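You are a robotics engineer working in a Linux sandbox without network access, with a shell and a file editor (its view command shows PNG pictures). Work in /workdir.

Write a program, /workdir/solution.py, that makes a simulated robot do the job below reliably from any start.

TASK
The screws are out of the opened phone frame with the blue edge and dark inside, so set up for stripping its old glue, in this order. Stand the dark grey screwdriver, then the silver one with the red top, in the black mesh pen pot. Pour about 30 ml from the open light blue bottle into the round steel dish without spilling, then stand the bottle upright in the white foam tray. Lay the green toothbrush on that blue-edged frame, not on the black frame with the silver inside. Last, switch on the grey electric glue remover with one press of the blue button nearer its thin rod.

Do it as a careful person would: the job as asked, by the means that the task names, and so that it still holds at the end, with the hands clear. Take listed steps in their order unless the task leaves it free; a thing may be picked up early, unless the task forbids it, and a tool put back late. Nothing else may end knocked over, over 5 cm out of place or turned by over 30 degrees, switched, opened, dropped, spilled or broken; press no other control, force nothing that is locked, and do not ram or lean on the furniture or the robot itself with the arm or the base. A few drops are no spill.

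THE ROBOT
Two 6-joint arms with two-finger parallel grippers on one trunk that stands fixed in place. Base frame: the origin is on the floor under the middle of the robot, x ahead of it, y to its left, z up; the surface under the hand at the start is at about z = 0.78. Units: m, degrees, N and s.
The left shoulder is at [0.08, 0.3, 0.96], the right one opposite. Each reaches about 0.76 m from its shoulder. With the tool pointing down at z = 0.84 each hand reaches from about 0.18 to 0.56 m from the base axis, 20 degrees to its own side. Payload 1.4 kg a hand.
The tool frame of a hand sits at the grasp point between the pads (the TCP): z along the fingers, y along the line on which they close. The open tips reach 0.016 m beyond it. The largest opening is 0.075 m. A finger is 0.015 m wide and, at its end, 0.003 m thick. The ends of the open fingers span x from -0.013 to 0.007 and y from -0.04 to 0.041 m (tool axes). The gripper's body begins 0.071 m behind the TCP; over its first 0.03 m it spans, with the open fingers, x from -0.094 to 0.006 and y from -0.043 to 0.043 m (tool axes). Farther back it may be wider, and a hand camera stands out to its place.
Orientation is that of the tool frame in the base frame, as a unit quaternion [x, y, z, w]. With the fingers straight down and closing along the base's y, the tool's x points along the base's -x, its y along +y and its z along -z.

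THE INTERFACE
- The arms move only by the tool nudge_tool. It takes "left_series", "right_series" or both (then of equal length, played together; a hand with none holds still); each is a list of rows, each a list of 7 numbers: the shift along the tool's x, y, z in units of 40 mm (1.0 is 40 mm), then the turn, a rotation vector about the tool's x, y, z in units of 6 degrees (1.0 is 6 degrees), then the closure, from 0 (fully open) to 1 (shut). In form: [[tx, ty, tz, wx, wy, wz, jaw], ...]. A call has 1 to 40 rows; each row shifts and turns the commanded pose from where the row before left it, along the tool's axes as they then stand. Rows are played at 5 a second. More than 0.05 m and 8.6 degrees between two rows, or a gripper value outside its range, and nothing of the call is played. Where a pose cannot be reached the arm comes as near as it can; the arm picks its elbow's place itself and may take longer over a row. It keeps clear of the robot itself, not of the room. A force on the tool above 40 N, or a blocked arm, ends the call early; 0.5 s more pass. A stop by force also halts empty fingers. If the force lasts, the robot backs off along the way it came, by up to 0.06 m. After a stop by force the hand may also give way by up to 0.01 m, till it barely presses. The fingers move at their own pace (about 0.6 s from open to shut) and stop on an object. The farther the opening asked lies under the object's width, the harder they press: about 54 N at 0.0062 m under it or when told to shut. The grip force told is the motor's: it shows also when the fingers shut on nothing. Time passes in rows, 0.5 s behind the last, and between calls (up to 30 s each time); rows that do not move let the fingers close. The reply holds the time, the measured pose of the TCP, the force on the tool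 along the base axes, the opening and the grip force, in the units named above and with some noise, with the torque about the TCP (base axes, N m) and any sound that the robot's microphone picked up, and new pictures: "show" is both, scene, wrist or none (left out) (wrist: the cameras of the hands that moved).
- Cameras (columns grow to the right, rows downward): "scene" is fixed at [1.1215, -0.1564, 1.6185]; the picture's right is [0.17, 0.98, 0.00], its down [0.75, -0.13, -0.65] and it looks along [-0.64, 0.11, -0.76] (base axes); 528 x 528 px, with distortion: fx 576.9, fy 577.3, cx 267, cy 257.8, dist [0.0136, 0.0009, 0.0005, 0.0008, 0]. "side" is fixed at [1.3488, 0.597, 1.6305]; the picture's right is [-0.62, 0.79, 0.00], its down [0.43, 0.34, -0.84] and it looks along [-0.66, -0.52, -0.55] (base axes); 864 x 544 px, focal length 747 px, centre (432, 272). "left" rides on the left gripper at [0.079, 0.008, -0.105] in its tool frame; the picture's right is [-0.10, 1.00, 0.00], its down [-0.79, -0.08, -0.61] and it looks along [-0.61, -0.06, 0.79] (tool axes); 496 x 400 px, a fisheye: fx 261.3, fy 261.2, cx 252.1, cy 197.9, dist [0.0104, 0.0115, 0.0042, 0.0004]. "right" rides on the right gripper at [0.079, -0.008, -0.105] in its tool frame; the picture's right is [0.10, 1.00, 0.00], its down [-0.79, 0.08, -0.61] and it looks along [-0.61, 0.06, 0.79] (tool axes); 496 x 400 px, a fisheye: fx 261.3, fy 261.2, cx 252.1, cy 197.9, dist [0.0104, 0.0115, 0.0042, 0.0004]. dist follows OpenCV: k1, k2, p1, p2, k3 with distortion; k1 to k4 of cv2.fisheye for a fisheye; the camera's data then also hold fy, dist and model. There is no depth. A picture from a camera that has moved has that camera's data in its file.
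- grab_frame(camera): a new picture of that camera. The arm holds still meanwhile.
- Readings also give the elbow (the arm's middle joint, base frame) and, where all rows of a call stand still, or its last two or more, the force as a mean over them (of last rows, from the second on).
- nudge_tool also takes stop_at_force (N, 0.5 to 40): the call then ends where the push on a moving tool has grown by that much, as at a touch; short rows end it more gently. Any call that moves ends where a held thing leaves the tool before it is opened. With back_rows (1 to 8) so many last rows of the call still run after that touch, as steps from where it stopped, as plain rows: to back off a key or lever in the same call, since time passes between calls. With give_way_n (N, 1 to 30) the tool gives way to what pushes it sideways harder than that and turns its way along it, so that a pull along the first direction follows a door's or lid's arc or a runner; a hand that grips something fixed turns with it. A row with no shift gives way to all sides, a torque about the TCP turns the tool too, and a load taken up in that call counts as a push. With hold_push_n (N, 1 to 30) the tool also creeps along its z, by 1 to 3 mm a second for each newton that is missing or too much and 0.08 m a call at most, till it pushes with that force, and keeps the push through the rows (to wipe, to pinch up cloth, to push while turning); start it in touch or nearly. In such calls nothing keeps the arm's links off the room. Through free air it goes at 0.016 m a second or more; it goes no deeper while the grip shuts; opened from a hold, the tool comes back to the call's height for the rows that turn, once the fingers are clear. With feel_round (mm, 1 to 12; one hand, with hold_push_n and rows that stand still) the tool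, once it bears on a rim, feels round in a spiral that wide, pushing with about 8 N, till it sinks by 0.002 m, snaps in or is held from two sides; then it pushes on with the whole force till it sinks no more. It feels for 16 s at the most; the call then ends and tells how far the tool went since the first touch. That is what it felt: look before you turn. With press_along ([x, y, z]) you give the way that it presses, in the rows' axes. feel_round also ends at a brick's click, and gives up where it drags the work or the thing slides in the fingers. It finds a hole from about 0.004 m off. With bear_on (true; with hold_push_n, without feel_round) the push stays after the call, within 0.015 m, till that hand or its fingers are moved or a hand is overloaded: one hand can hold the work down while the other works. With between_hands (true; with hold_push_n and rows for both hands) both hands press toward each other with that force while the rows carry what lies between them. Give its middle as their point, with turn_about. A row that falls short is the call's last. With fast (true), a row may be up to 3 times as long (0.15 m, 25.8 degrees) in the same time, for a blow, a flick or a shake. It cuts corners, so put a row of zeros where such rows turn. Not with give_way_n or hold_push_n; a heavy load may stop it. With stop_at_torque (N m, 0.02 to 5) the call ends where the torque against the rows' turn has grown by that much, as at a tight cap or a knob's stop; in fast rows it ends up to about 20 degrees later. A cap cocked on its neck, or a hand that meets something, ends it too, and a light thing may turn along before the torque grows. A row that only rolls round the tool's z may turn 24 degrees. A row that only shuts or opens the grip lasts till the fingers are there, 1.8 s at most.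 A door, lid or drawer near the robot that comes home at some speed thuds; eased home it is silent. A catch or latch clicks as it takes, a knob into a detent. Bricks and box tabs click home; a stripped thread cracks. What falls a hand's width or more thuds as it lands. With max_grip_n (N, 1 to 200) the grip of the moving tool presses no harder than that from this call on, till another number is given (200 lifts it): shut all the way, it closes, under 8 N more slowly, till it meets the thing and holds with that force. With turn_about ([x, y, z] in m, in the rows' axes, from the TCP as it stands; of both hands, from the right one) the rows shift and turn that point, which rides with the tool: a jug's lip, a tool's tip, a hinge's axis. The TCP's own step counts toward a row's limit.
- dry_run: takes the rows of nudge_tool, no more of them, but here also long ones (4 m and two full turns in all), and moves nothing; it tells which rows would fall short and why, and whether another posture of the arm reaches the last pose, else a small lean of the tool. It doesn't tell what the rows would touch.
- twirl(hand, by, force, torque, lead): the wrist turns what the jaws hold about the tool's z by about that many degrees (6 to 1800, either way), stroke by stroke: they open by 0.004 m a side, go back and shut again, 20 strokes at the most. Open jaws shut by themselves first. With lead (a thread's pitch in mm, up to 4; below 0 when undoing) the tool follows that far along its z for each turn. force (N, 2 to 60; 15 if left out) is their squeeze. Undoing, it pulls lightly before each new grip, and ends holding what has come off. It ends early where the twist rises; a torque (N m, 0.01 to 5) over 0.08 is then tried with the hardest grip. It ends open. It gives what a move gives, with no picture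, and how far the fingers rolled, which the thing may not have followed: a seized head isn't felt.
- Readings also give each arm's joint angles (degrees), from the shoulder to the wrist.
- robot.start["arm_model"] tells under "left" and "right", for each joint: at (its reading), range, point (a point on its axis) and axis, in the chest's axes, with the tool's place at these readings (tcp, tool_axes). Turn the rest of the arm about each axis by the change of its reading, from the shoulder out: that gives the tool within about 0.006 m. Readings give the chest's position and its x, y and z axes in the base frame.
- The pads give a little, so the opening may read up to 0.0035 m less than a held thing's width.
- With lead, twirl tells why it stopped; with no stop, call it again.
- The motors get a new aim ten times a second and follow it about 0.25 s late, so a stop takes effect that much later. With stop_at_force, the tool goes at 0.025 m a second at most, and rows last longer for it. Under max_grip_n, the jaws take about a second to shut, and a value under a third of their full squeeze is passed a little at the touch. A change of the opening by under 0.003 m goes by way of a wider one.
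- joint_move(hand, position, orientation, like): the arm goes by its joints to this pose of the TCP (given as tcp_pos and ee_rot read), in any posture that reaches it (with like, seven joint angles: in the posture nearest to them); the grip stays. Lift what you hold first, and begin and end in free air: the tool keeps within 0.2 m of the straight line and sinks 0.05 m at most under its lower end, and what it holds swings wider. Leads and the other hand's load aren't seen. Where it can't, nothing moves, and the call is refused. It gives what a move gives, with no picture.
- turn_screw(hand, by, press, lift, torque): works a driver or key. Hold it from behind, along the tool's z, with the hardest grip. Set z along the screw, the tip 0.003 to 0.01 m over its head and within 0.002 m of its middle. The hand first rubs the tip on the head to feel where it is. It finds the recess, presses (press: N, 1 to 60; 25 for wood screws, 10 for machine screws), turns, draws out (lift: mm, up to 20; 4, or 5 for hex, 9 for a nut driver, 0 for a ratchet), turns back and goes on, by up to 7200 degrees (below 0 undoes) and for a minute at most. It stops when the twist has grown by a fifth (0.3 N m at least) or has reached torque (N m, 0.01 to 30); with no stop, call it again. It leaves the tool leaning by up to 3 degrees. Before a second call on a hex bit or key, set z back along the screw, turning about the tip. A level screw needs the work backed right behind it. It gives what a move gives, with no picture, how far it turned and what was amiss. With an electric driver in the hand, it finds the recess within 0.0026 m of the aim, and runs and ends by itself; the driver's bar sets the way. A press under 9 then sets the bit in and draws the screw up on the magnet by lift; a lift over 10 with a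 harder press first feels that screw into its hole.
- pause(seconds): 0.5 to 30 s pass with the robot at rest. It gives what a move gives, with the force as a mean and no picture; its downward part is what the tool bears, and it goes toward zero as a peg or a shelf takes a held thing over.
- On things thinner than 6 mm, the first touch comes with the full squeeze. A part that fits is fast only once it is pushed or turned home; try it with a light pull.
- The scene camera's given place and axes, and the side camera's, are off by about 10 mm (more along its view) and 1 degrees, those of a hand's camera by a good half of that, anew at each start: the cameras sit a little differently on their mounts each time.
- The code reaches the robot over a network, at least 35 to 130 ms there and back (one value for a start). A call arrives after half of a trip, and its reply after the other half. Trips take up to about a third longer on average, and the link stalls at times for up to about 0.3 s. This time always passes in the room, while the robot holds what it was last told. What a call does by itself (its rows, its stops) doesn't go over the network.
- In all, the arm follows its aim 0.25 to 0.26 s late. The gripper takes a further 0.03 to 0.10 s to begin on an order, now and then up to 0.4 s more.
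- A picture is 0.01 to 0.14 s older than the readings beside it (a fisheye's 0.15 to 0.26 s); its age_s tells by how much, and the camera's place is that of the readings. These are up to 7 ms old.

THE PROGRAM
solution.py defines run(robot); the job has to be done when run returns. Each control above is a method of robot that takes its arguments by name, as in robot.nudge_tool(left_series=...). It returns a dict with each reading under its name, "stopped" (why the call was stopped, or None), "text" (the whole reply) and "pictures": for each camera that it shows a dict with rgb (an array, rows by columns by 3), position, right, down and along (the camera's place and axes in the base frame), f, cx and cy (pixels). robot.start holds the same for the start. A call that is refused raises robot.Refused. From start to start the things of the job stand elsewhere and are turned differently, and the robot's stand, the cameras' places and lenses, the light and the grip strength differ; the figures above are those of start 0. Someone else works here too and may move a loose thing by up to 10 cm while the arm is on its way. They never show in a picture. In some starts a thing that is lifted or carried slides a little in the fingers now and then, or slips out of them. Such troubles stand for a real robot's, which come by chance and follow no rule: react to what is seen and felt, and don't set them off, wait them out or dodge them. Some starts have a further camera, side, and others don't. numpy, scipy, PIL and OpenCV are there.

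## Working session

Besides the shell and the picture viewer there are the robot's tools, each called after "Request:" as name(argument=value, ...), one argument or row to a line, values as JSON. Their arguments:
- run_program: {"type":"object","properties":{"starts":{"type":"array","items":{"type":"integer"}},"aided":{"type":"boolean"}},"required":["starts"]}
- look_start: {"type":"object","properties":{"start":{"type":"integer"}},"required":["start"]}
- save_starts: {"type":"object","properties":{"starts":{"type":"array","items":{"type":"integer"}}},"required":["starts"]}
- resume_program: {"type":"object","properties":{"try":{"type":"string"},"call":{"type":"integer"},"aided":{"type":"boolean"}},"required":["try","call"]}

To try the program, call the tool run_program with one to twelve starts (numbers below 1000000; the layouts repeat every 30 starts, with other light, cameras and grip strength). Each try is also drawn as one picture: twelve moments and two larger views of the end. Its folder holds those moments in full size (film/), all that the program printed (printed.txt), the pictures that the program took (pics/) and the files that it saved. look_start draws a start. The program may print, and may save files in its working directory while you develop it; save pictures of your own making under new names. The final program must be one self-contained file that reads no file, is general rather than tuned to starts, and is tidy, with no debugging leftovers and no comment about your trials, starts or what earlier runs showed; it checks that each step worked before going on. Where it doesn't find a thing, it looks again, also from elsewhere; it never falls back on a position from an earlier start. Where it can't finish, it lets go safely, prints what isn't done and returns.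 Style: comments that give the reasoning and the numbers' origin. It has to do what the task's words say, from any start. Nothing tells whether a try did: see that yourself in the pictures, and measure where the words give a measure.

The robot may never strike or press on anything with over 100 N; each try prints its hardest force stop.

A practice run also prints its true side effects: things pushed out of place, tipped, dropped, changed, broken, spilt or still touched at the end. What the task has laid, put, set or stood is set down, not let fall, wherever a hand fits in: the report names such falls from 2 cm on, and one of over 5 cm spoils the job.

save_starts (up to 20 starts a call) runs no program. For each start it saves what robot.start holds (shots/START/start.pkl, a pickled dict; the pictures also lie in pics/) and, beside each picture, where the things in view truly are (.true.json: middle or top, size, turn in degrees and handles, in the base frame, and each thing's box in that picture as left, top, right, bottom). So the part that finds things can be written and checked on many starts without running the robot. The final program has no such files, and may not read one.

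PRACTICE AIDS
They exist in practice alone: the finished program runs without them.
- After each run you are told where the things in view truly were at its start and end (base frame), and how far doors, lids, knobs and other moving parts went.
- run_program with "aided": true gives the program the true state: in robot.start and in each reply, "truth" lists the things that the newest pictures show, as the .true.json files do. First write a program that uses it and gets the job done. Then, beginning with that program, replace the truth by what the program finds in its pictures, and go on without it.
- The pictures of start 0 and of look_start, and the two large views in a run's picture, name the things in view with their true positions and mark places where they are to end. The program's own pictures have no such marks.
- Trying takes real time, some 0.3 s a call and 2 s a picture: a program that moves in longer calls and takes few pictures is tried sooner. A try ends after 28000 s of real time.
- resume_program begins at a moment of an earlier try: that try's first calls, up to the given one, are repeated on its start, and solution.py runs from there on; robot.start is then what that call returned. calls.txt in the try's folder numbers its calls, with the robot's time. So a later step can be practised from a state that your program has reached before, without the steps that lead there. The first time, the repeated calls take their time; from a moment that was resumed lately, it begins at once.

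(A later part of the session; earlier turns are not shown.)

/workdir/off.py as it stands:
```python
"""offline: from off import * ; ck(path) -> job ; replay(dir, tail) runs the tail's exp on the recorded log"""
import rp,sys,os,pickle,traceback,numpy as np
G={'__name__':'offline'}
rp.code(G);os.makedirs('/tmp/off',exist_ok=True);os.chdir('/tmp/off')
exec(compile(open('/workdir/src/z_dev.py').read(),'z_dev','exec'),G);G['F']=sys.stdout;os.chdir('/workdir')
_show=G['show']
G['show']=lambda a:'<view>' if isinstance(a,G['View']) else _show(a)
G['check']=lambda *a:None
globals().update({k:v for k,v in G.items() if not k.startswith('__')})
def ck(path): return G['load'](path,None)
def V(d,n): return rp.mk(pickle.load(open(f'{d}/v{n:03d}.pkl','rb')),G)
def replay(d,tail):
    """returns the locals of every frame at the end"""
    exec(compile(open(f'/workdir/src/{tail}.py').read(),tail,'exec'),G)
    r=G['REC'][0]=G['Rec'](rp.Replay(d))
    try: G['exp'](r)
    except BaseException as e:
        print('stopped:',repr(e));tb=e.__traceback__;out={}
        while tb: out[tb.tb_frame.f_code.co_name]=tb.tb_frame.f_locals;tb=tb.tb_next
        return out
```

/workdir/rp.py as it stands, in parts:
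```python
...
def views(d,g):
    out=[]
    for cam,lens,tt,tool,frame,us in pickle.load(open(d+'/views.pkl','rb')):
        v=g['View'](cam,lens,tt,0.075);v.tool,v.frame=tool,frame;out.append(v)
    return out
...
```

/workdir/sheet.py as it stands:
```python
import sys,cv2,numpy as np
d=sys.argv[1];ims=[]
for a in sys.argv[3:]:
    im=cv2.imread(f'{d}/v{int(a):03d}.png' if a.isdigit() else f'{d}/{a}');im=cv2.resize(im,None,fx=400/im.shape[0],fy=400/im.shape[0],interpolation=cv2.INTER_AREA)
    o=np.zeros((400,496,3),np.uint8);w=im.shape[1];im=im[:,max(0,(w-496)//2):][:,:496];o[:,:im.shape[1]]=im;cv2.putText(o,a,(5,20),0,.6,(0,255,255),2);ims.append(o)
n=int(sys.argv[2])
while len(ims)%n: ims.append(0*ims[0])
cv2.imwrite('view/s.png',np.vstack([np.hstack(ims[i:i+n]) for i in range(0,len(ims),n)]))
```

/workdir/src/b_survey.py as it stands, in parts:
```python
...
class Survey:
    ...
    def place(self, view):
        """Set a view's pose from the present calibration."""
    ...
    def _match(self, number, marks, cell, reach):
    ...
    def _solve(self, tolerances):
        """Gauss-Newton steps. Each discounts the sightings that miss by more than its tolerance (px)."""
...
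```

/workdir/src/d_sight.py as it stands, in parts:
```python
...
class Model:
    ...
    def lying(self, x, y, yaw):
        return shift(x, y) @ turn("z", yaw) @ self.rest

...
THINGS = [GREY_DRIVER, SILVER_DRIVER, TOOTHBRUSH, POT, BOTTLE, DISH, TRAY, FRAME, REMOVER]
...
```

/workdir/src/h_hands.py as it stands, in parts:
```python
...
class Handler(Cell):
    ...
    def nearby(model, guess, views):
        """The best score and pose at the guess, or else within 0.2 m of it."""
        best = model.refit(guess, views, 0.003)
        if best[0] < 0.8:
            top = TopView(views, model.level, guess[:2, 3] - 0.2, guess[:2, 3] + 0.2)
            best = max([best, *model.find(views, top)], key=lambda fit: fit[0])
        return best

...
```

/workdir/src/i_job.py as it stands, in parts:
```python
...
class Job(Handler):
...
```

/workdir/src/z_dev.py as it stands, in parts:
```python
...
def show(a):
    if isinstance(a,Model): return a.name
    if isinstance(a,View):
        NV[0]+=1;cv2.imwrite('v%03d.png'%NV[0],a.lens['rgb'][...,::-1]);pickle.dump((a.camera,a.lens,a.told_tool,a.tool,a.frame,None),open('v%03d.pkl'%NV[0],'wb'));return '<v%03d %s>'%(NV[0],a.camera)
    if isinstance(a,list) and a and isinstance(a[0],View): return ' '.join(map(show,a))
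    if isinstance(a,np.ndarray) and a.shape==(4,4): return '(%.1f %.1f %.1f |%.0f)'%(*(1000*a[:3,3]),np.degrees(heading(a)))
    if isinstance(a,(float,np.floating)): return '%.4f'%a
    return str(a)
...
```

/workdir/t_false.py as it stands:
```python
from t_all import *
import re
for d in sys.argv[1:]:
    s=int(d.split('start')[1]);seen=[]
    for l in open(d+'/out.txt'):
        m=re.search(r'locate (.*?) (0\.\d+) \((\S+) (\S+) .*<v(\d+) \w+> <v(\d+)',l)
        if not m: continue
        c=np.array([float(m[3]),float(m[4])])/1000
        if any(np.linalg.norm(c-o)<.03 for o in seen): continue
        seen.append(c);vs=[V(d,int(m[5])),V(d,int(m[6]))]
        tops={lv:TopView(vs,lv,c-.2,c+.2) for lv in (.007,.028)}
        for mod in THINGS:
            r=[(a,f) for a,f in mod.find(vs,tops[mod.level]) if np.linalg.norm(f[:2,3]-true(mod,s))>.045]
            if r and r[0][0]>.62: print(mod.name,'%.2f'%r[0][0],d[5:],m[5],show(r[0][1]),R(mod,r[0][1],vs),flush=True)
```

View /workdir/view/s1.png

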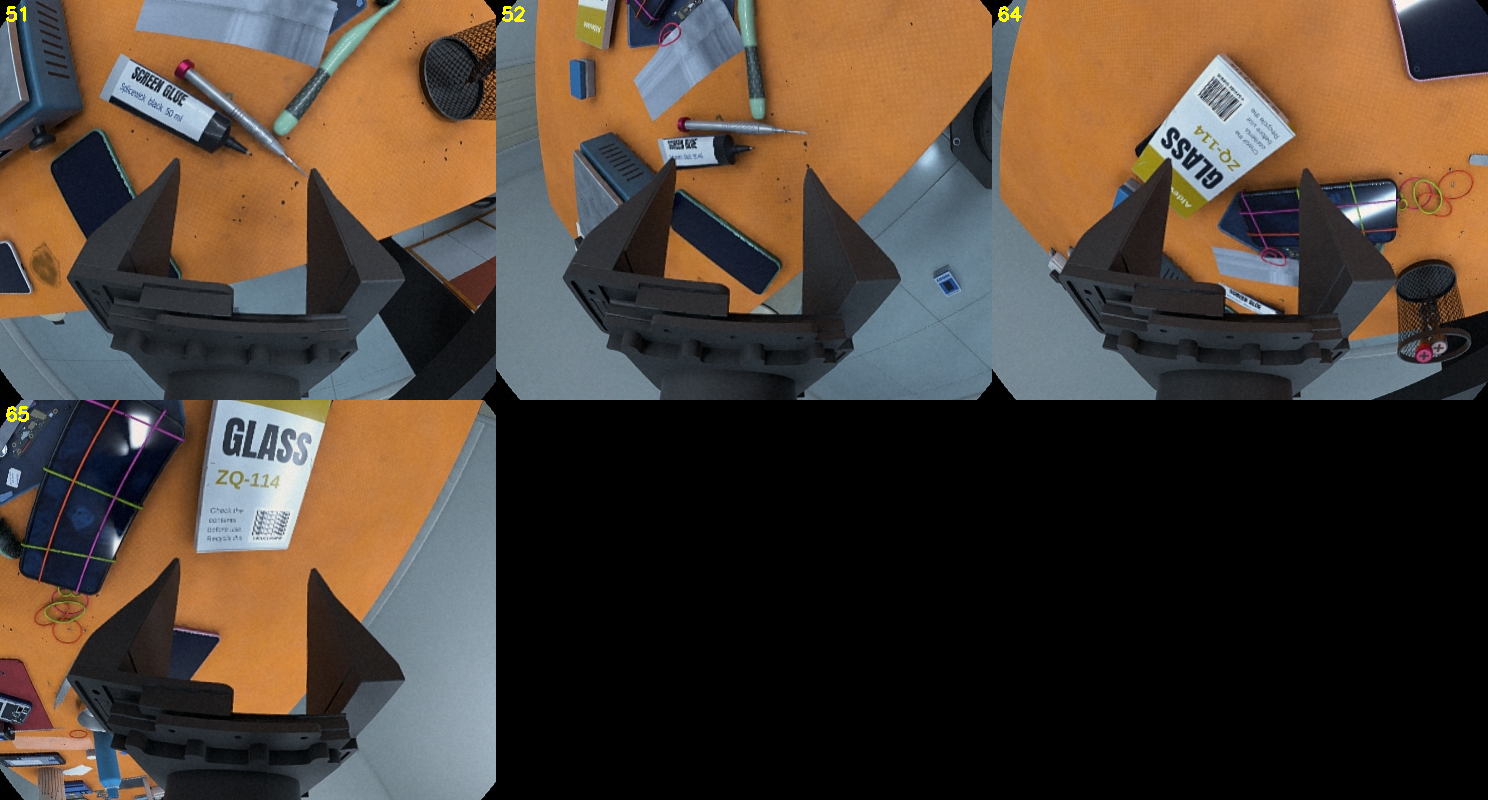

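View /workdir/view/s.png

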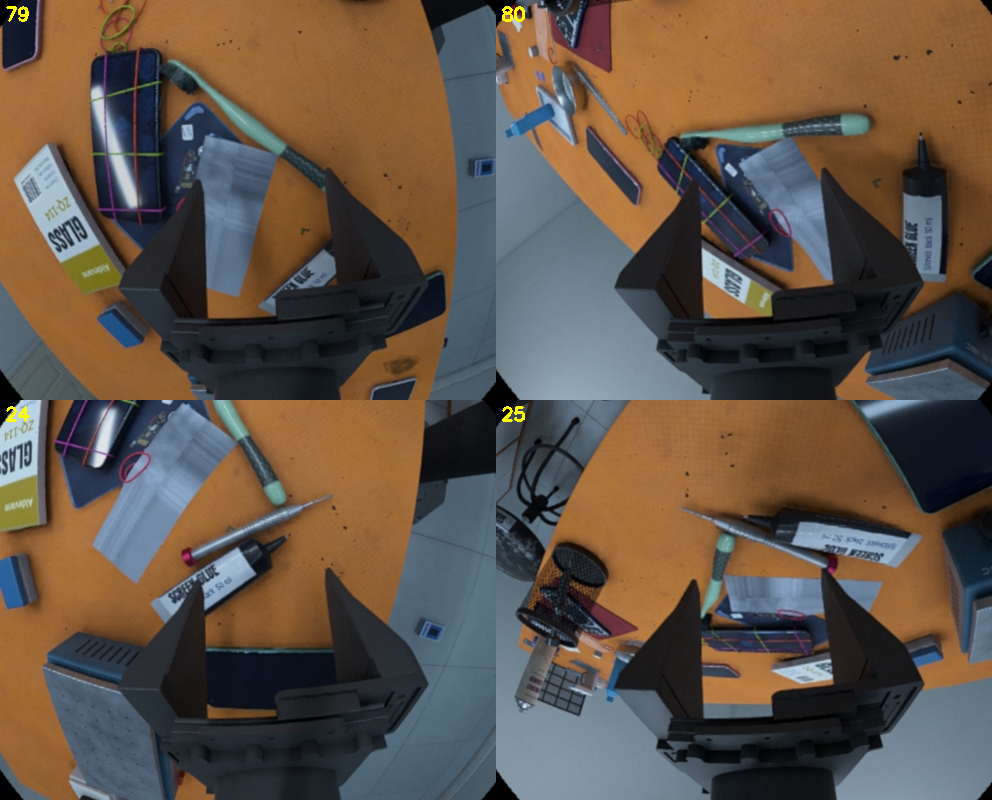

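```bash
cd /workdir; grep -n "held\]\|hold \|SETBACK\|tipped\|call " runs/023_start15/out.txt | cut -c1-150 | sed -n 1,140p
```

```text
2:== checkpoint 2 call 38
7:   [truth] pen pot [0.296, -0.272, 0.829] -> [0.382, -0.291, 0.832] -13.0 4 call 49
8:   [truth] pen pot [0.382, -0.291, 0.832] -> [0.385, -0.3, 0.829] 2.0 0 call 50
12:   [held] 56 err [-16.   3.   4.] tilt 4 2.4 w 0.0172
13:   [held] 57 err [-16.   3.   4.] tilt 4 2.4 w 0.017
14:  57   45  379 hold dark grey screwdriver 0.0170 <v006 right> (-58.6 -0.0 22.8 |180)
16:   [held] 58 err [-19.   3.   5.] tilt 72 71.6 w 0.017
17:   [held] 59 err [-19.   2.   5.] tilt 72 71.6 w 0.017
18:  59   48  402 hold dark grey screwdriver 0.0170 <v007 right> (-58.6 -0.0 22.8 |180)
20:   [held] 62 err [-16.   1.   4.] tilt 21 19.6 w 0.017
21:   [held] 63 err [-15.  -1.   6.] tilt 43 28.3 w 0.017
22:   [held] 64 err [-14.  -1.   6.] tilt 43 28.3 w 0.017
23:   [held] 65 err [-12.  -2.   6.] tilt 44 4.2 w 0.017
24:   [held] 66 err [-12.  -2.   6.] tilt 44 4.2 w 0.017
27:   [held] 69 err [-15.  -5.   1.] tilt 43 27.0 w 0.017
28:   [held] 70 err [-16.  -5.   1.] tilt 43 27.0 w 0.017
29:   [held] 71 err [-11.  -0.   3.] tilt 60 4.6 w 0.017
30:   [held] 72 err [-11.  -0.   3.] tilt 60 4.6 w 0.017
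33:   [held] 73 err [-18.   2.   3.] tilt 72 69.1 w 0.0172
34:   [held] 74 err [-17.   5.   4.] tilt 78 77.9 w 0.017
35:   [held] 75 err [-17.   5.   4.] tilt 78 77.9 w 0.017
36:  75   52  510 hold dark grey screwdriver 0.0170 <v015 right> (-58.6 -0.0 22.8 |180)
38:   [held] 78 err [-15.   5.   4.] tilt 78 77.8 w 0.017
39:  82   52  527 SETBACK the right arm did not finish its move (held back)
40:   [held] 84 err [-16.   1.   3.] tilt 23 20.0 w 0.017
42:   [held] 87 err [-13.  -2.   1.] tilt 4 2.3 w 0.017
43:   [held] 89 err [-14.  -2.   3.] tilt 4 1.9 w 0.017
44:  89   53  566 hold dark grey screwdriver 0.0170 <v019 right> (-58.6 -0.0 22.8 |180)
45:   [held] 93 err [-14.  -1.   1.] tilt 4 1.9 w 0.017
47:   [held] 94 err [-12.  -1.   4.] tilt 6 1.8 w 0.0291
55:   [held] 118 err [-6. -0.  5.] tilt 4 3.1 w 0.017
56:   [held] 119 err [-6. -0.  5.] tilt 4 3.1 w 0.017
57: 119   55  664 hold dark grey screwdriver 0.0170 <v026 right> (-49.1 -0.0 43.7 |180)
59:   [held] 120 err [-13.   2.   9.] tilt 78 76.7 w 0.017
60:   [held] 122 err [-13.   2.   8.] tilt 78 77.1 w 0.017
61: 122   55  685 hold dark grey screwdriver 0.0170 <v027 right> (-49.1 -0.0 43.7 |180)
63:   [held] 126 err [-11.   4.   9.] tilt 79 77.8 w 0.017
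64: 130   56  705 SETBACK the right arm did not finish its move (held back)
65:   [held] 131 err [-14.   4.   6.] tilt 78 79.2 w 0.017
66:   [held] 132 err [-11.   1.   7.] tilt 3 0.7 w 0.017
68:   [held] 135 err [-8. -1.  3.] tilt 2 2.1 w 0.017
69:   [held] 137 err [-8. -1.  3.] tilt 2 2.5 w 0.017
70: 137   57  751 hold dark grey screwdriver 0.0170 <v031 right> (-49.1 -0.0 43.7 |180)
71:   [held] 141 err [-9. -1.  2.] tilt 2 2.1 w 0.017
73:   [held] 142 err [-7. -1.  5.] tilt 5 2.1 w 0.0291
81:   [held] 166 err [-3.  1.  4.] tilt 11 3.1 w 0.017
82:   [held] 167 err [-3.  1.  4.] tilt 11 3.1 w 0.017
83: 167   58  908 hold dark grey screwdriver 0.0170 <v038 right> (-45.4 -0.0 45.3 |-180)
85:   [held] 168 err [-11.   4.   7.] tilt 79 77.4 w 0.017
86:   [held] 169 err [-11.   4.   7.] tilt 79 77.3 w 0.017
87: 169   59  925 hold dark grey screwdriver 0.0170 <v039 right> (-45.4 -0.0 45.3 |-180)
89:   [held] 172 err [-8.  6.  6.] tilt 79 77.4 w 0.017
90:   [held] 178 err [-7.  6.  7.] tilt 80 79.2 w 0.017
93:   [held] 181 err [ 3.  2. 16.] tilt 64 77.8 w 0.0291
96:== checkpoint 3 call 187
104:   [held] 209 err [ 4.  2. -3.] tilt 10 1.2 w 0.0083
105:   [held] 210 err [ 5.  1. -3.] tilt 9 1.1 w 0.0083
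106: 210   64 1060 hold silver screwdriver 0.0083 <v054 right> (-26.6 0.0 15.1 |-0)
108:   [held] 211 err [ 1. -6. -3.] tilt 72 70.4 w 0.0083
109:   [held] 212 err [ 1. -6. -3.] tilt 72 70.5 w 0.0083
110: 212   67 1084 hold silver screwdriver 0.0083 <v055 right> (-26.6 0.0 15.1 |-0)
112:   [held] 215 err [-2. -7. -3.] tilt 72 70.6 w 0.0083
113:   [held] 217 err [-2. -8. -2.] tilt 72 70.8 w 0.0083
116:   [held] 220 err [13. -7.  0.] tilt 57 70.9 w 0.0214
118:== checkpoint 4 call 225
127:   [held] 249 err [ 1. -4.  1.] tilt 1 1.7 w 0.0354
128:   [held] 250 err [ 1. -4.  1.] tilt 1 1.7 w 0.0354
129: 250   74 1234 hold light blue bottle 0.0354 <v071 right> (59.3 -0.0 35.4 |73)
130:   [held] 251 err [-2.  1. -3.] tilt 52 50.1 w 0.0354
131:   [held] 254 err [-2.  1. -4.] tilt 53 51.6 w 0.0354
132: 254   74 1258 hold light blue bottle 0.0354 <v072 right> (59.3 -0.0 35.4 |73)
136:   [held] 255 err [ 3.  0. -3.] tilt 50 49.5 w 0.0354
137:   [held] 257 err [ 3.  0. -3.] tilt 50 49.7 w 0.0354
138: 257   75 1278 hold light blue bottle 0.0354 <v074 right> (59.3 -0.0 35.4 |73)
140:   [held] 261 err [ 3.  0. -4.] tilt 55 54.6 w 0.0354
141:   [held] 262 err [-2.  1.  1.] tilt 49 51.6 w 0.0352
142:   [held] 263 err [-1. -0. -2.] tilt 51 53.9 w 0.0352
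143:   [held] 264 err [-1. -0. -1.] tilt 51 54.0 w 0.0352
146:   [held] 267 err [-2.  1.  0.] tilt 46 49.8 w 0.0352
147: 267   77 1344 hold light blue bottle 0.0352 <v080 right> (59.3 -0.0 35.4 |73)
148:   [held] 268 err [ 2. -0. -2.] tilt 65 69.1 w 0.0352
149:   [held] 274 err [ 2. -0. -2.] tilt 75 79.7 w 0.0352
150: 274   77 1391 tipped 80.0000 80.6626 79.7356 [-0.003 -0.011  0.096] <v081 right>
151:   [held] 275 err [-1.  1. -0.] tilt 46 49.5 w 0.0352
152:   [held] 278 err [-1.  2.  2.] tilt 51 51.4 w 0.0352
153:   [held] 280 err [-2.  2.  2.] tilt 51 51.6 w 0.0352
154: 280   77 1439 hold light blue bottle 0.0352 <v082 right> (59.3 -0.0 35.4 |73)
158:   [held] 281 err [5. 1. 1.] tilt 43 49.7 w 0.0352
159:   [held] 284 err [5. 1. 0.] tilt 43 50.1 w 0.0352
160: 284   78 1459 hold light blue bottle 0.0352 <v084 right> (59.3 -0.0 35.4 |73)
162:   [held] 290 err [ 8. -1.  3.] tilt 75 82.6 w 0.0352
163:   [held] 294 err [ 7. -1.  2.] tilt 76 84.1 w 0.0352
164: 294   78 1512 tipped 83.6629 84.7953 84.0671 [0.001 0.01  0.095] <v088 right>
165:   [held] 295 err [ 3. -0.  1.] tilt 43 50.1 w 0.0352
166:   [held] 296 err [-2.  1.  2.] tilt 50 51.0 w 0.0352
167:   [held] 298 err [-2.  2.  1.] tilt 50 51.4 w 0.0352
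168: 298   78 1541 hold light blue bottle 0.0352 <v089 right> (59.3 -0.0 35.4 |73)
172:   [held] 299 err [-2.  0.  0.] tilt 44 49.8 w 0.0352
173:   [held] 300 err [ 1. -0.  0.] tilt 44 49.8 w 0.0352
174:   [held] 302 err [-0. -0.  0.] tilt 44 50.0 w 0.0352
175: 302   79 1579 hold light blue bottle 0.0352 <v091 right> (59.3 -0.0 35.4 |73)
177:   [held] 306 err [3. 0. 1.] tilt 76 83.1 w 0.0352
178:   [held] 311 err [ 4. -1.  0.] tilt 79 87.0 w 0.0352
179: 311   80 1636 tipped 87.2034 88.1241 87.0262 [-0.002 -0.009  0.095] <v095 right>
180:   [held] 312 err [-1.  1.  1.] tilt 44 50.0 w 0.0352
181:   [held] 313 err [3. 2. 3.] tilt 50 50.8 w 0.0352
182:   [held] 316 err [2. 1. 4.] tilt 50 51.6 w 0.0352
183: 316   80 1693 hold light blue bottle 0.0352 <v096 right> (59.3 -0.0 35.4 |73)
187:   [held] 317 err [8. 0. 4.] tilt 41 49.5 w 0.0352
188:   [held] 320 err [9. 0. 3.] tilt 42 50.0 w 0.0352
189: 320   81 1717 hold light blue bottle 0.0352 <v098 right> (59.3 -0.0 35.4 |73)
191:   [held] 324 err [10. -2.  6.] tilt 73 87.0 w 0.035
192:   [held] 329 err [10. -2.  7.] tilt 77 91.1 w 0.035
193: 329   82 1777 tipped 91.1253 91.9814 91.1363 [0.004 0.01  0.084] <v102 right>
194:   [held] 330 err [5. 0. 5.] tilt 39 50.1 w 0.035
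195:   [held] 331 err [1. 1. 5.] tilt 49 50.9 w 0.035
196:   [held] 333 err [1. 1. 5.] tilt 50 51.2 w 0.035
197: 333   82 1809 hold light blue bottle 0.0350 <v103 right> (59.3 -0.0 35.4 |73)
201:   [held] 334 err [8. 0. 4.] tilt 38 49.3 w 0.035
202:   [held] 337 err [7. 0. 5.] tilt 39 50.1 w 0.035
203: 337   83 1829 hold light blue bottle 0.0350 <v105 right> (59.3 -0.0 35.4 |73)
205:   [held] 341 err [10. -2.  7.] tilt 78 92.1 w 0.035
206:   [held] 347 err [10. -2.  7.] tilt 82 96.3 w 0.035
207: 347   83 1897 tipped 96.2305 97.4670 96.2722 [0.003 0.009 0.091] <v109 right>
208:   [held] 348 err [ 4. -1.  5.] tilt 39 49.8 w 0.035
209:   [held] 349 err [2. 2. 6.] tilt 50 51.1 w 0.035
210:   [held] 352 err [1. 1. 6.] tilt 50 51.8 w 0.035
211: 352   83 1939 hold light blue bottle 0.0350 <v110 right> (59.3 -0.0 35.4 |73)
215:   [held] 353 err [3. 0. 9.] tilt 37 49.4 w 0.035
216:   [held] 356 err [5. 0. 9.] tilt 38 49.8 w 0.035
217: 356   84 1980 hold light blue bottle 0.0350 <v112 right> (59.3 -0.0 35.4 |73)
219:   [held] 359 err [ 6. -1.  9.] tilt 54 68.9 w 0.035
220:   [held] 360 err [ 9. -0.  9.] tilt 80 96.9 w 0.035
221:   [held] 366 err [10.  0.  9.] tilt 84 101.0 w 0.035
222: 366   85 2049 tipped 101.1233 102.3424 101.0229 [-0.002 -0.007  0.1  ] <v116 right>
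223:   [held] 367 err [ 4.  1. 10.] tilt 37 49.9 w 0.035
224:   [held] 368 err [ 4.  1. 11.] tilt 50 51.0 w 0.035
225:   [held] 371 err [ 3.  1. 10.] tilt 50 51.5 w 0.035
226: 371   85 2106 hold light blue bottle 0.0350 <v117 right> (59.3 -0.0 35.4 |73)
230:   [held] 372 err [ 5. -0.  9.] tilt 38 49.7 w 0.035
```

```bash
cd /workdir; grep -n "hold light" runs/023_start15/out.txt | cut -c1-100 | tail -8; python3 sheet.py runs/023_start15 4 71 72 74 80 103 105 117 146 6 7 54 55
```

```text
263: 417   90 2502 hold light blue bottle 0.0348 <v133 right> (59.3 -0.0 35.4 |73)
272: 431   91 2647 hold light blue bottle 0.0347 <v138 right> (59.3 -0.0 35.4 |73)
278: 434   92 2671 hold light blue bottle 0.0347 <v140 right> (59.3 -0.0 35.4 |73)
290: 451   94 2835 hold light blue bottle 0.0347 <v145 right> (59.3 -0.0 35.4 |73)
296: 462   95 2889 hold light blue bottle 0.0347 <v146 right> (59.3 -0.0 35.4 |73)
302: 472   97 2941 hold light blue bottle 0.0347 <v147 right> (59.3 -0.0 35.4 |73)
308: 484   98 2993 hold light blue bottle 0.0347 <v148 right> (59.3 -0.0 35.4 |73)
314: 495   99 3047 hold light blue bottle 0.0347 <v149 right> (59.3 -0.0 35.4 |73)
```

View /workdir/view/s.png

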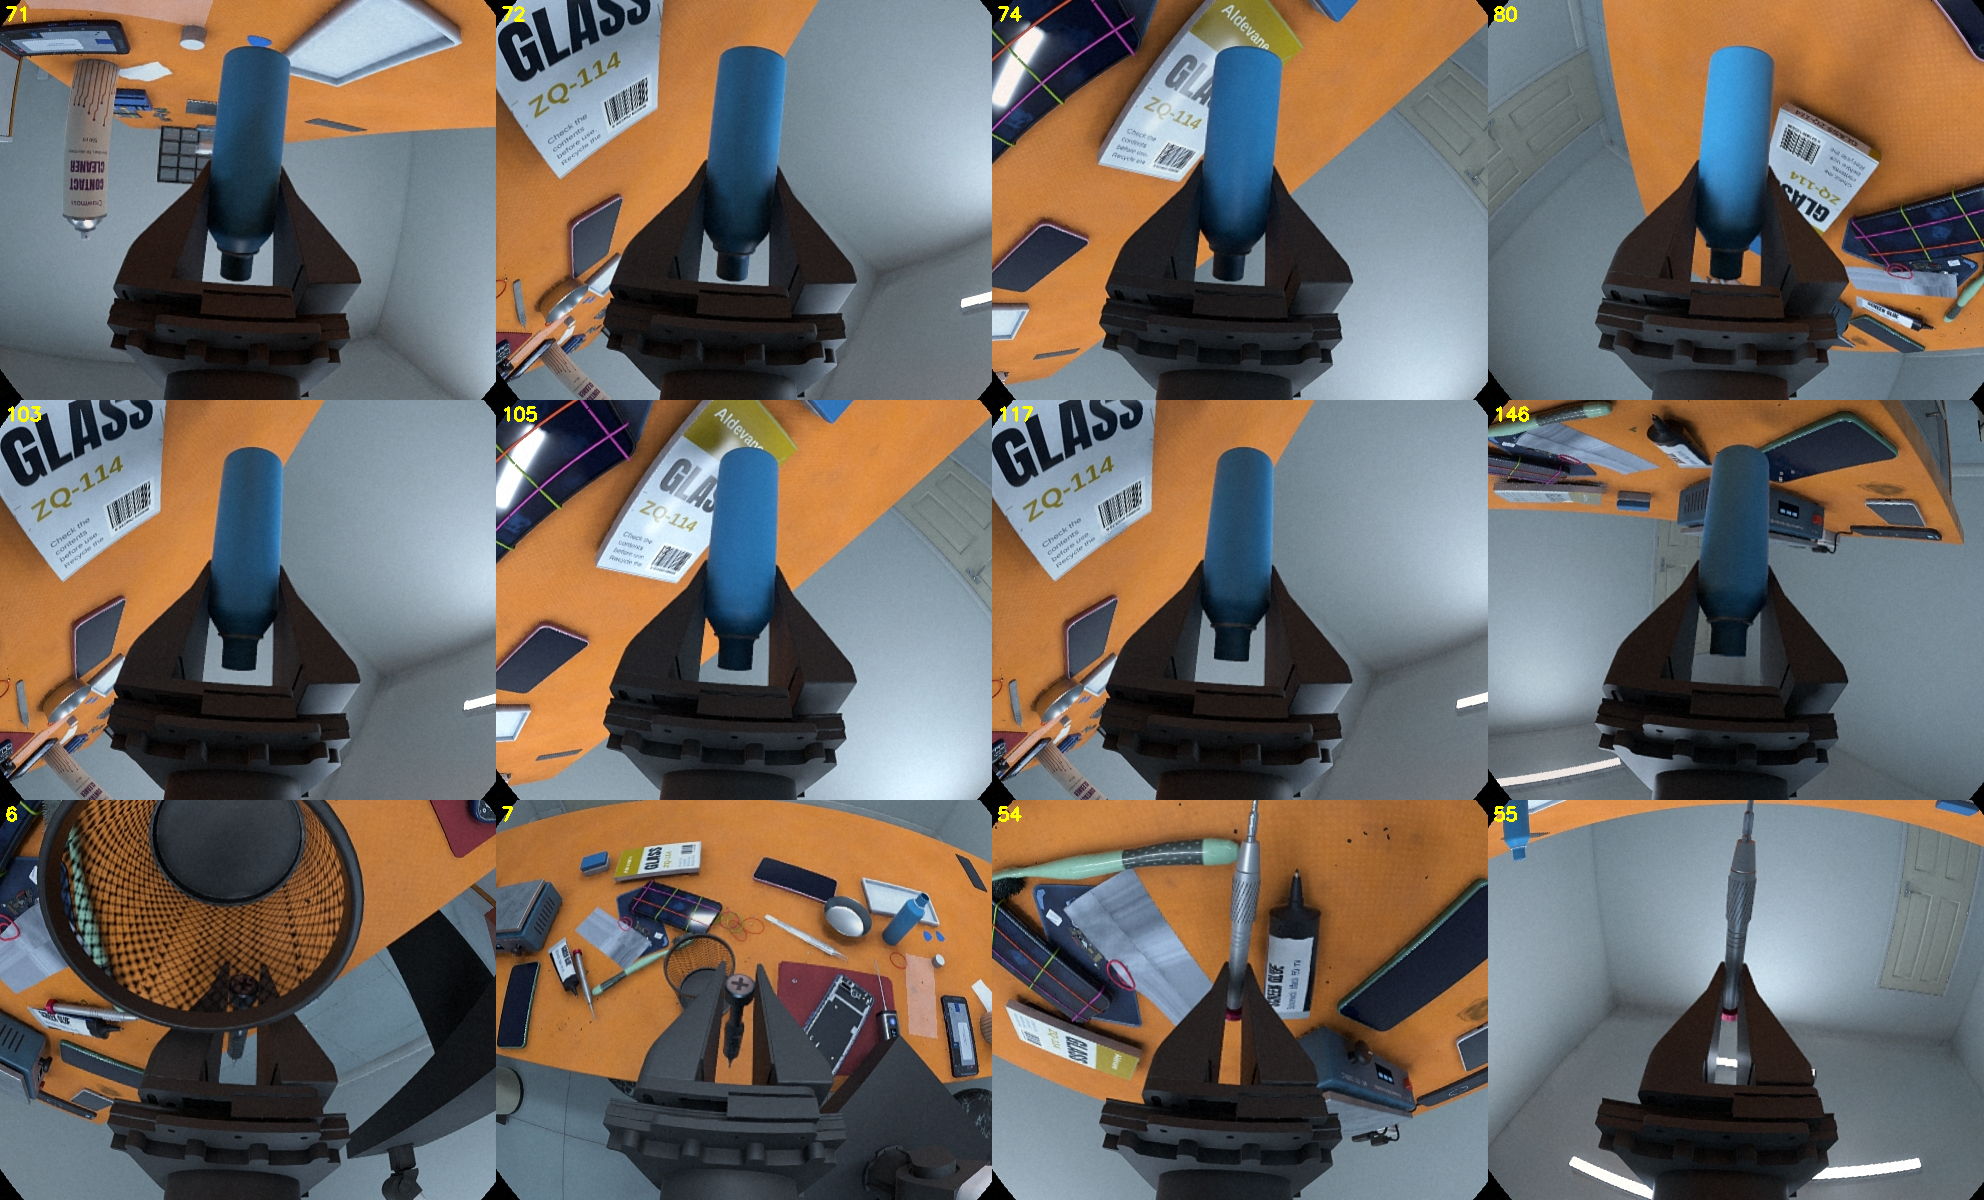

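```bash
cd /workdir; pkill -f t_false.py; sed -n 1,12p runs/023_start15/out.txt | cut -c1-200; cat rp.py | head -40; cat > t_tie.py <<'E'
from off import *
import time,re
d=sys.argv[1];job=ck(d+'/ck_2.pkl');S=job.survey
print('agree',[(v.camera[0],int(a)) for v,a in zip(S.views,S.agreeing)],len(S.marks))
for l in open(d+'/out.txt'):
    m=re.search(r'locate (.*?) (0\.\d+) \((\S+) (\S+) .*<v(\d+) \w+> <v(\d+)',l)
    if not m: continue
    mod=[t for t in THINGS if t.name==m[1]][0];vs=[V(d,int(m[5])),V(d,int(m[6]))]
    f=mod.lying(float(m[3])/1000,float(m[4])/1000,np.radians(float(re.search(r'\|(-?\d+)\)',l)[1])))
    t0=time.time();old=[v.frame.copy() for v in vs]
    for v in vs:
        S.views.append(S.place(v));n=len(S.views)-1
        S._match(n,range(len(S.marks)),cell=.0013,reach=14);S._solve([8,4,2,1])
    sc,f2=Job.nearby(mod,f,vs)
    print(m[1],m[2],'%.2f'%sc,show(f),show(f2),[v.camera for v in vs],S.agreeing[-2:],[(1000*(v.eye-o[:3,3])).round(1) for v,o in zip(vs,old)],'%.1fs'%(time.time()-t0),flush=True)
E
python3 t_tie.py runs/023_start15 2>&1 | head -14
```

```text
   [tie] (8.3 -9.3 0.0 |0) [[1.0, -0.0], [-2.0, 0.0], [-0.0, -0.0], [2.0, -1.0], [-0.0, 0.0]]
== checkpoint 2 call 38
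  42   39  297 locate pen pot 0.9240 (307.5 -280.6 780.0 |0) <v001 right> <v002 right>
  47   41  328 locate dark grey screwdriver 0.7525 (406.6 -180.0 786.8 |81) <v003 left> <v004 left>
  48   41  339 plan dark grey screwdriver left -10.1402 [ 0.179  0.747  0.586 -1.702  0.226  2.693  0.028  0.   ]
  48   45  344 plan dark grey screwdriver right 0.3553 [ 0.965  0.207  0.063 -0.804  0.299  3.142  0.027  0.   ]
   [truth] pen pot [0.296, -0.272, 0.829] -> [0.382, -0.291, 0.832] -13.0 4 call 49
   [truth] pen pot [0.382, -0.291, 0.832] -> [0.385, -0.3, 0.829] 2.0 0 call 50
  50   45  362 hover dark grey screwdriver 0.8139 (408.4 -172.3 786.8 |80) 0.0080 <v005 right>
  54   45  370 down dark grey screwdriver 0.0010 (397.1 -241.2 798.2 |-99)
  55   45  372 shut dark grey screwdriver 0.0172
   [held] 56 err [-16.   3.   4.] tilt 4 2.4 w 0.0172
"""replay a recorded try offline: rp.load(dir) -> robot ; rp.code() -> namespace"""
import pickle,glob,numpy as np
np.set_printoptions(suppress=True,precision=3,linewidth=200)
class End(BaseException): pass
class Replay:
    class Refused(Exception): pass
    def __init__(s,d):
        s.log=pickle.load(open(d+'/log.pkl','rb'));s.start=s.log[0][2];s.i=0
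    def __getattr__(s,n):
        def f(**k):
            s.i+=1
            if s.i>=len(s.log): raise End(f'log ended, wants {n}')
            if s.log[s.i][0]!=n: raise End(f'call {s.i}: wants {n}, log has {s.log[s.i][0]}')
            return s.log[s.i][2]
        return f
def code(g=None):
    g={} if g is None else g
    for f in sorted(glob.glob('/workdir/src/[a-y]_*.py')): exec(compile(open(f).read(),f,'exec'),g)
    return g
def last(s): return sorted(glob.glob(f'/workdir/runs/*_start{s}'))[-1]
def views(d,g):
    out=[]
    for cam,lens,tt,tool,frame,us in pickle.load(open(d+'/views.pkl','rb')):
        v=g['View'](cam,lens,tt,0.075);v.tool,v.frame=tool,frame;out.append(v)
    return out
def mk(t,g):
    cam,lens,tt,tool,frame,us=t;v=g['View'](cam,lens,tt,0.075);v.tool,v.frame=tool,frame;return v
def close(d,g): return [(n,mk(t,g)) for n,t in pickle.load(open(d+'/close.pkl','rb'))]
agree [('s', 205), ('s', 182), ('l', 0), ('r', 57), ('l', 16), ('l', 161), ('l', 0), ('l', 177), ('l', 91), ('l', 45), ('l', 86), ('r', 82), ('r', 78), ('r', 95), ('r', 215), ('r', 59), ('r', 98), ('r', 129)] 735
pen pot 0.9240 0.93 (307.5 -280.6 780.0 |0) (308.4 -280.7 780.0 |0) ['right', 'right'] [ 98 119] [array([-0.2,  0.3,  0.5]), array([-0.6, -0. ,  0.2])] 1.6s
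dark grey screwdriver 0.7525 0.88 (406.6 -180.0 786.8 |81) (405.9 -175.2 786.8 |81) ['left', 'left'] [51 46] [array([-0.1,  0.9, -3. ]), array([ 1.4,  0.5, -3.3])] 1.4s
pen pot 0.8393 0.77 (394.8 -308.4 780.0 |0) (384.6 -307.6 780.0 |0) ['right', 'right'] [22 41] [array([-0. , -0.8, -0.3]), array([-0.3, -0.1, -0.5])] 2.2s
pen pot 0.9045 0.94 (399.2 -310.2 780.0 |0) (395.9 -309.9 780.0 |0) ['right', 'right'] [83 48] [array([-1.9,  0.4, -0.6]), array([-1.7,  0.9, -1.4])] 1.7s
pen pot 0.9270 0.93 (397.5 -309.6 780.0 |0) (396.3 -309.1 780.0 |0) ['right', 'right'] [ 83 111] [array([-1.5,  1. , -0.1]), array([-1. , -0.4, -0.9])] 2.2s
dark grey screwdriver 0.8504 0.93 (490.9 -114.0 786.8 |20) (492.9 -110.4 786.8 |20) ['left', 'left'] [46 17] [array([-0.5,  1. , -3.6]), array([-0.6,  1.2, -4.2])] 1.7s
pen pot 0.9141 0.91 (396.0 -309.2 780.0 |0) (396.1 -309.6 780.0 |0) ['right', 'right'] [120  97] [array([-0.4, -1.3, -0.1]), array([-1.2, -0.2, -0.5])] 2.7s
dark grey screwdriver 0.9291 0.93 (496.0 -115.5 786.8 |19) (495.5 -116.7 786.8 |19) ['right', 'right'] [18 32] [array([-0.1, -1.4,  0. ]), array([-0.9, -1.2, -0.3])] 2.3s
pen pot 0.8990 0.92 (397.9 -309.5 780.0 |0) (396.9 -310.2 780.0 |0) ['right', 'right'] [117  92] [array([-0.9, -1.5, -0.2]), array([-0.5, -0.5, -1. ])] 2.3s
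silver screwdriver 0.9468 0.97 (605.9 -180.7 788.5 |166) (605.0 -183.3 788.5 |167) ['right', 'right'] [48 53] [array([ 0.3, -2.5,  0. ]), array([-1.4, -2.9, -0.4])] 1.5s
steel dish 0.7497 0.75 (655.2 -459.5 780.0 |0) (654.7 -457.0 780.0 |0) ['right', 'right'] [41 36] [array([-0.8, -1. ,  0.4]), array([-1.2, -0.2,  0.3])] 1.9s
white foam tray 0.8218 0.99 (296.9 -746.4 780.0 |-129) (292.8 -744.0 780.0 |-134) ['right', 'right'] [19 36] [array([-0.9,  0.2,  0.8]), array([-0.7,  0.8, -0.3])] 1.5s
light blue bottle 0.9306 0.93 (264.2 -635.4 780.0 |0) (263.8 -635.4 780.0 |0) ['right', 'right'] [57 59] [array([-1.1,  0.7,  0. ]), array([-2. ,  0.9, -0.4])] 2.7s
```

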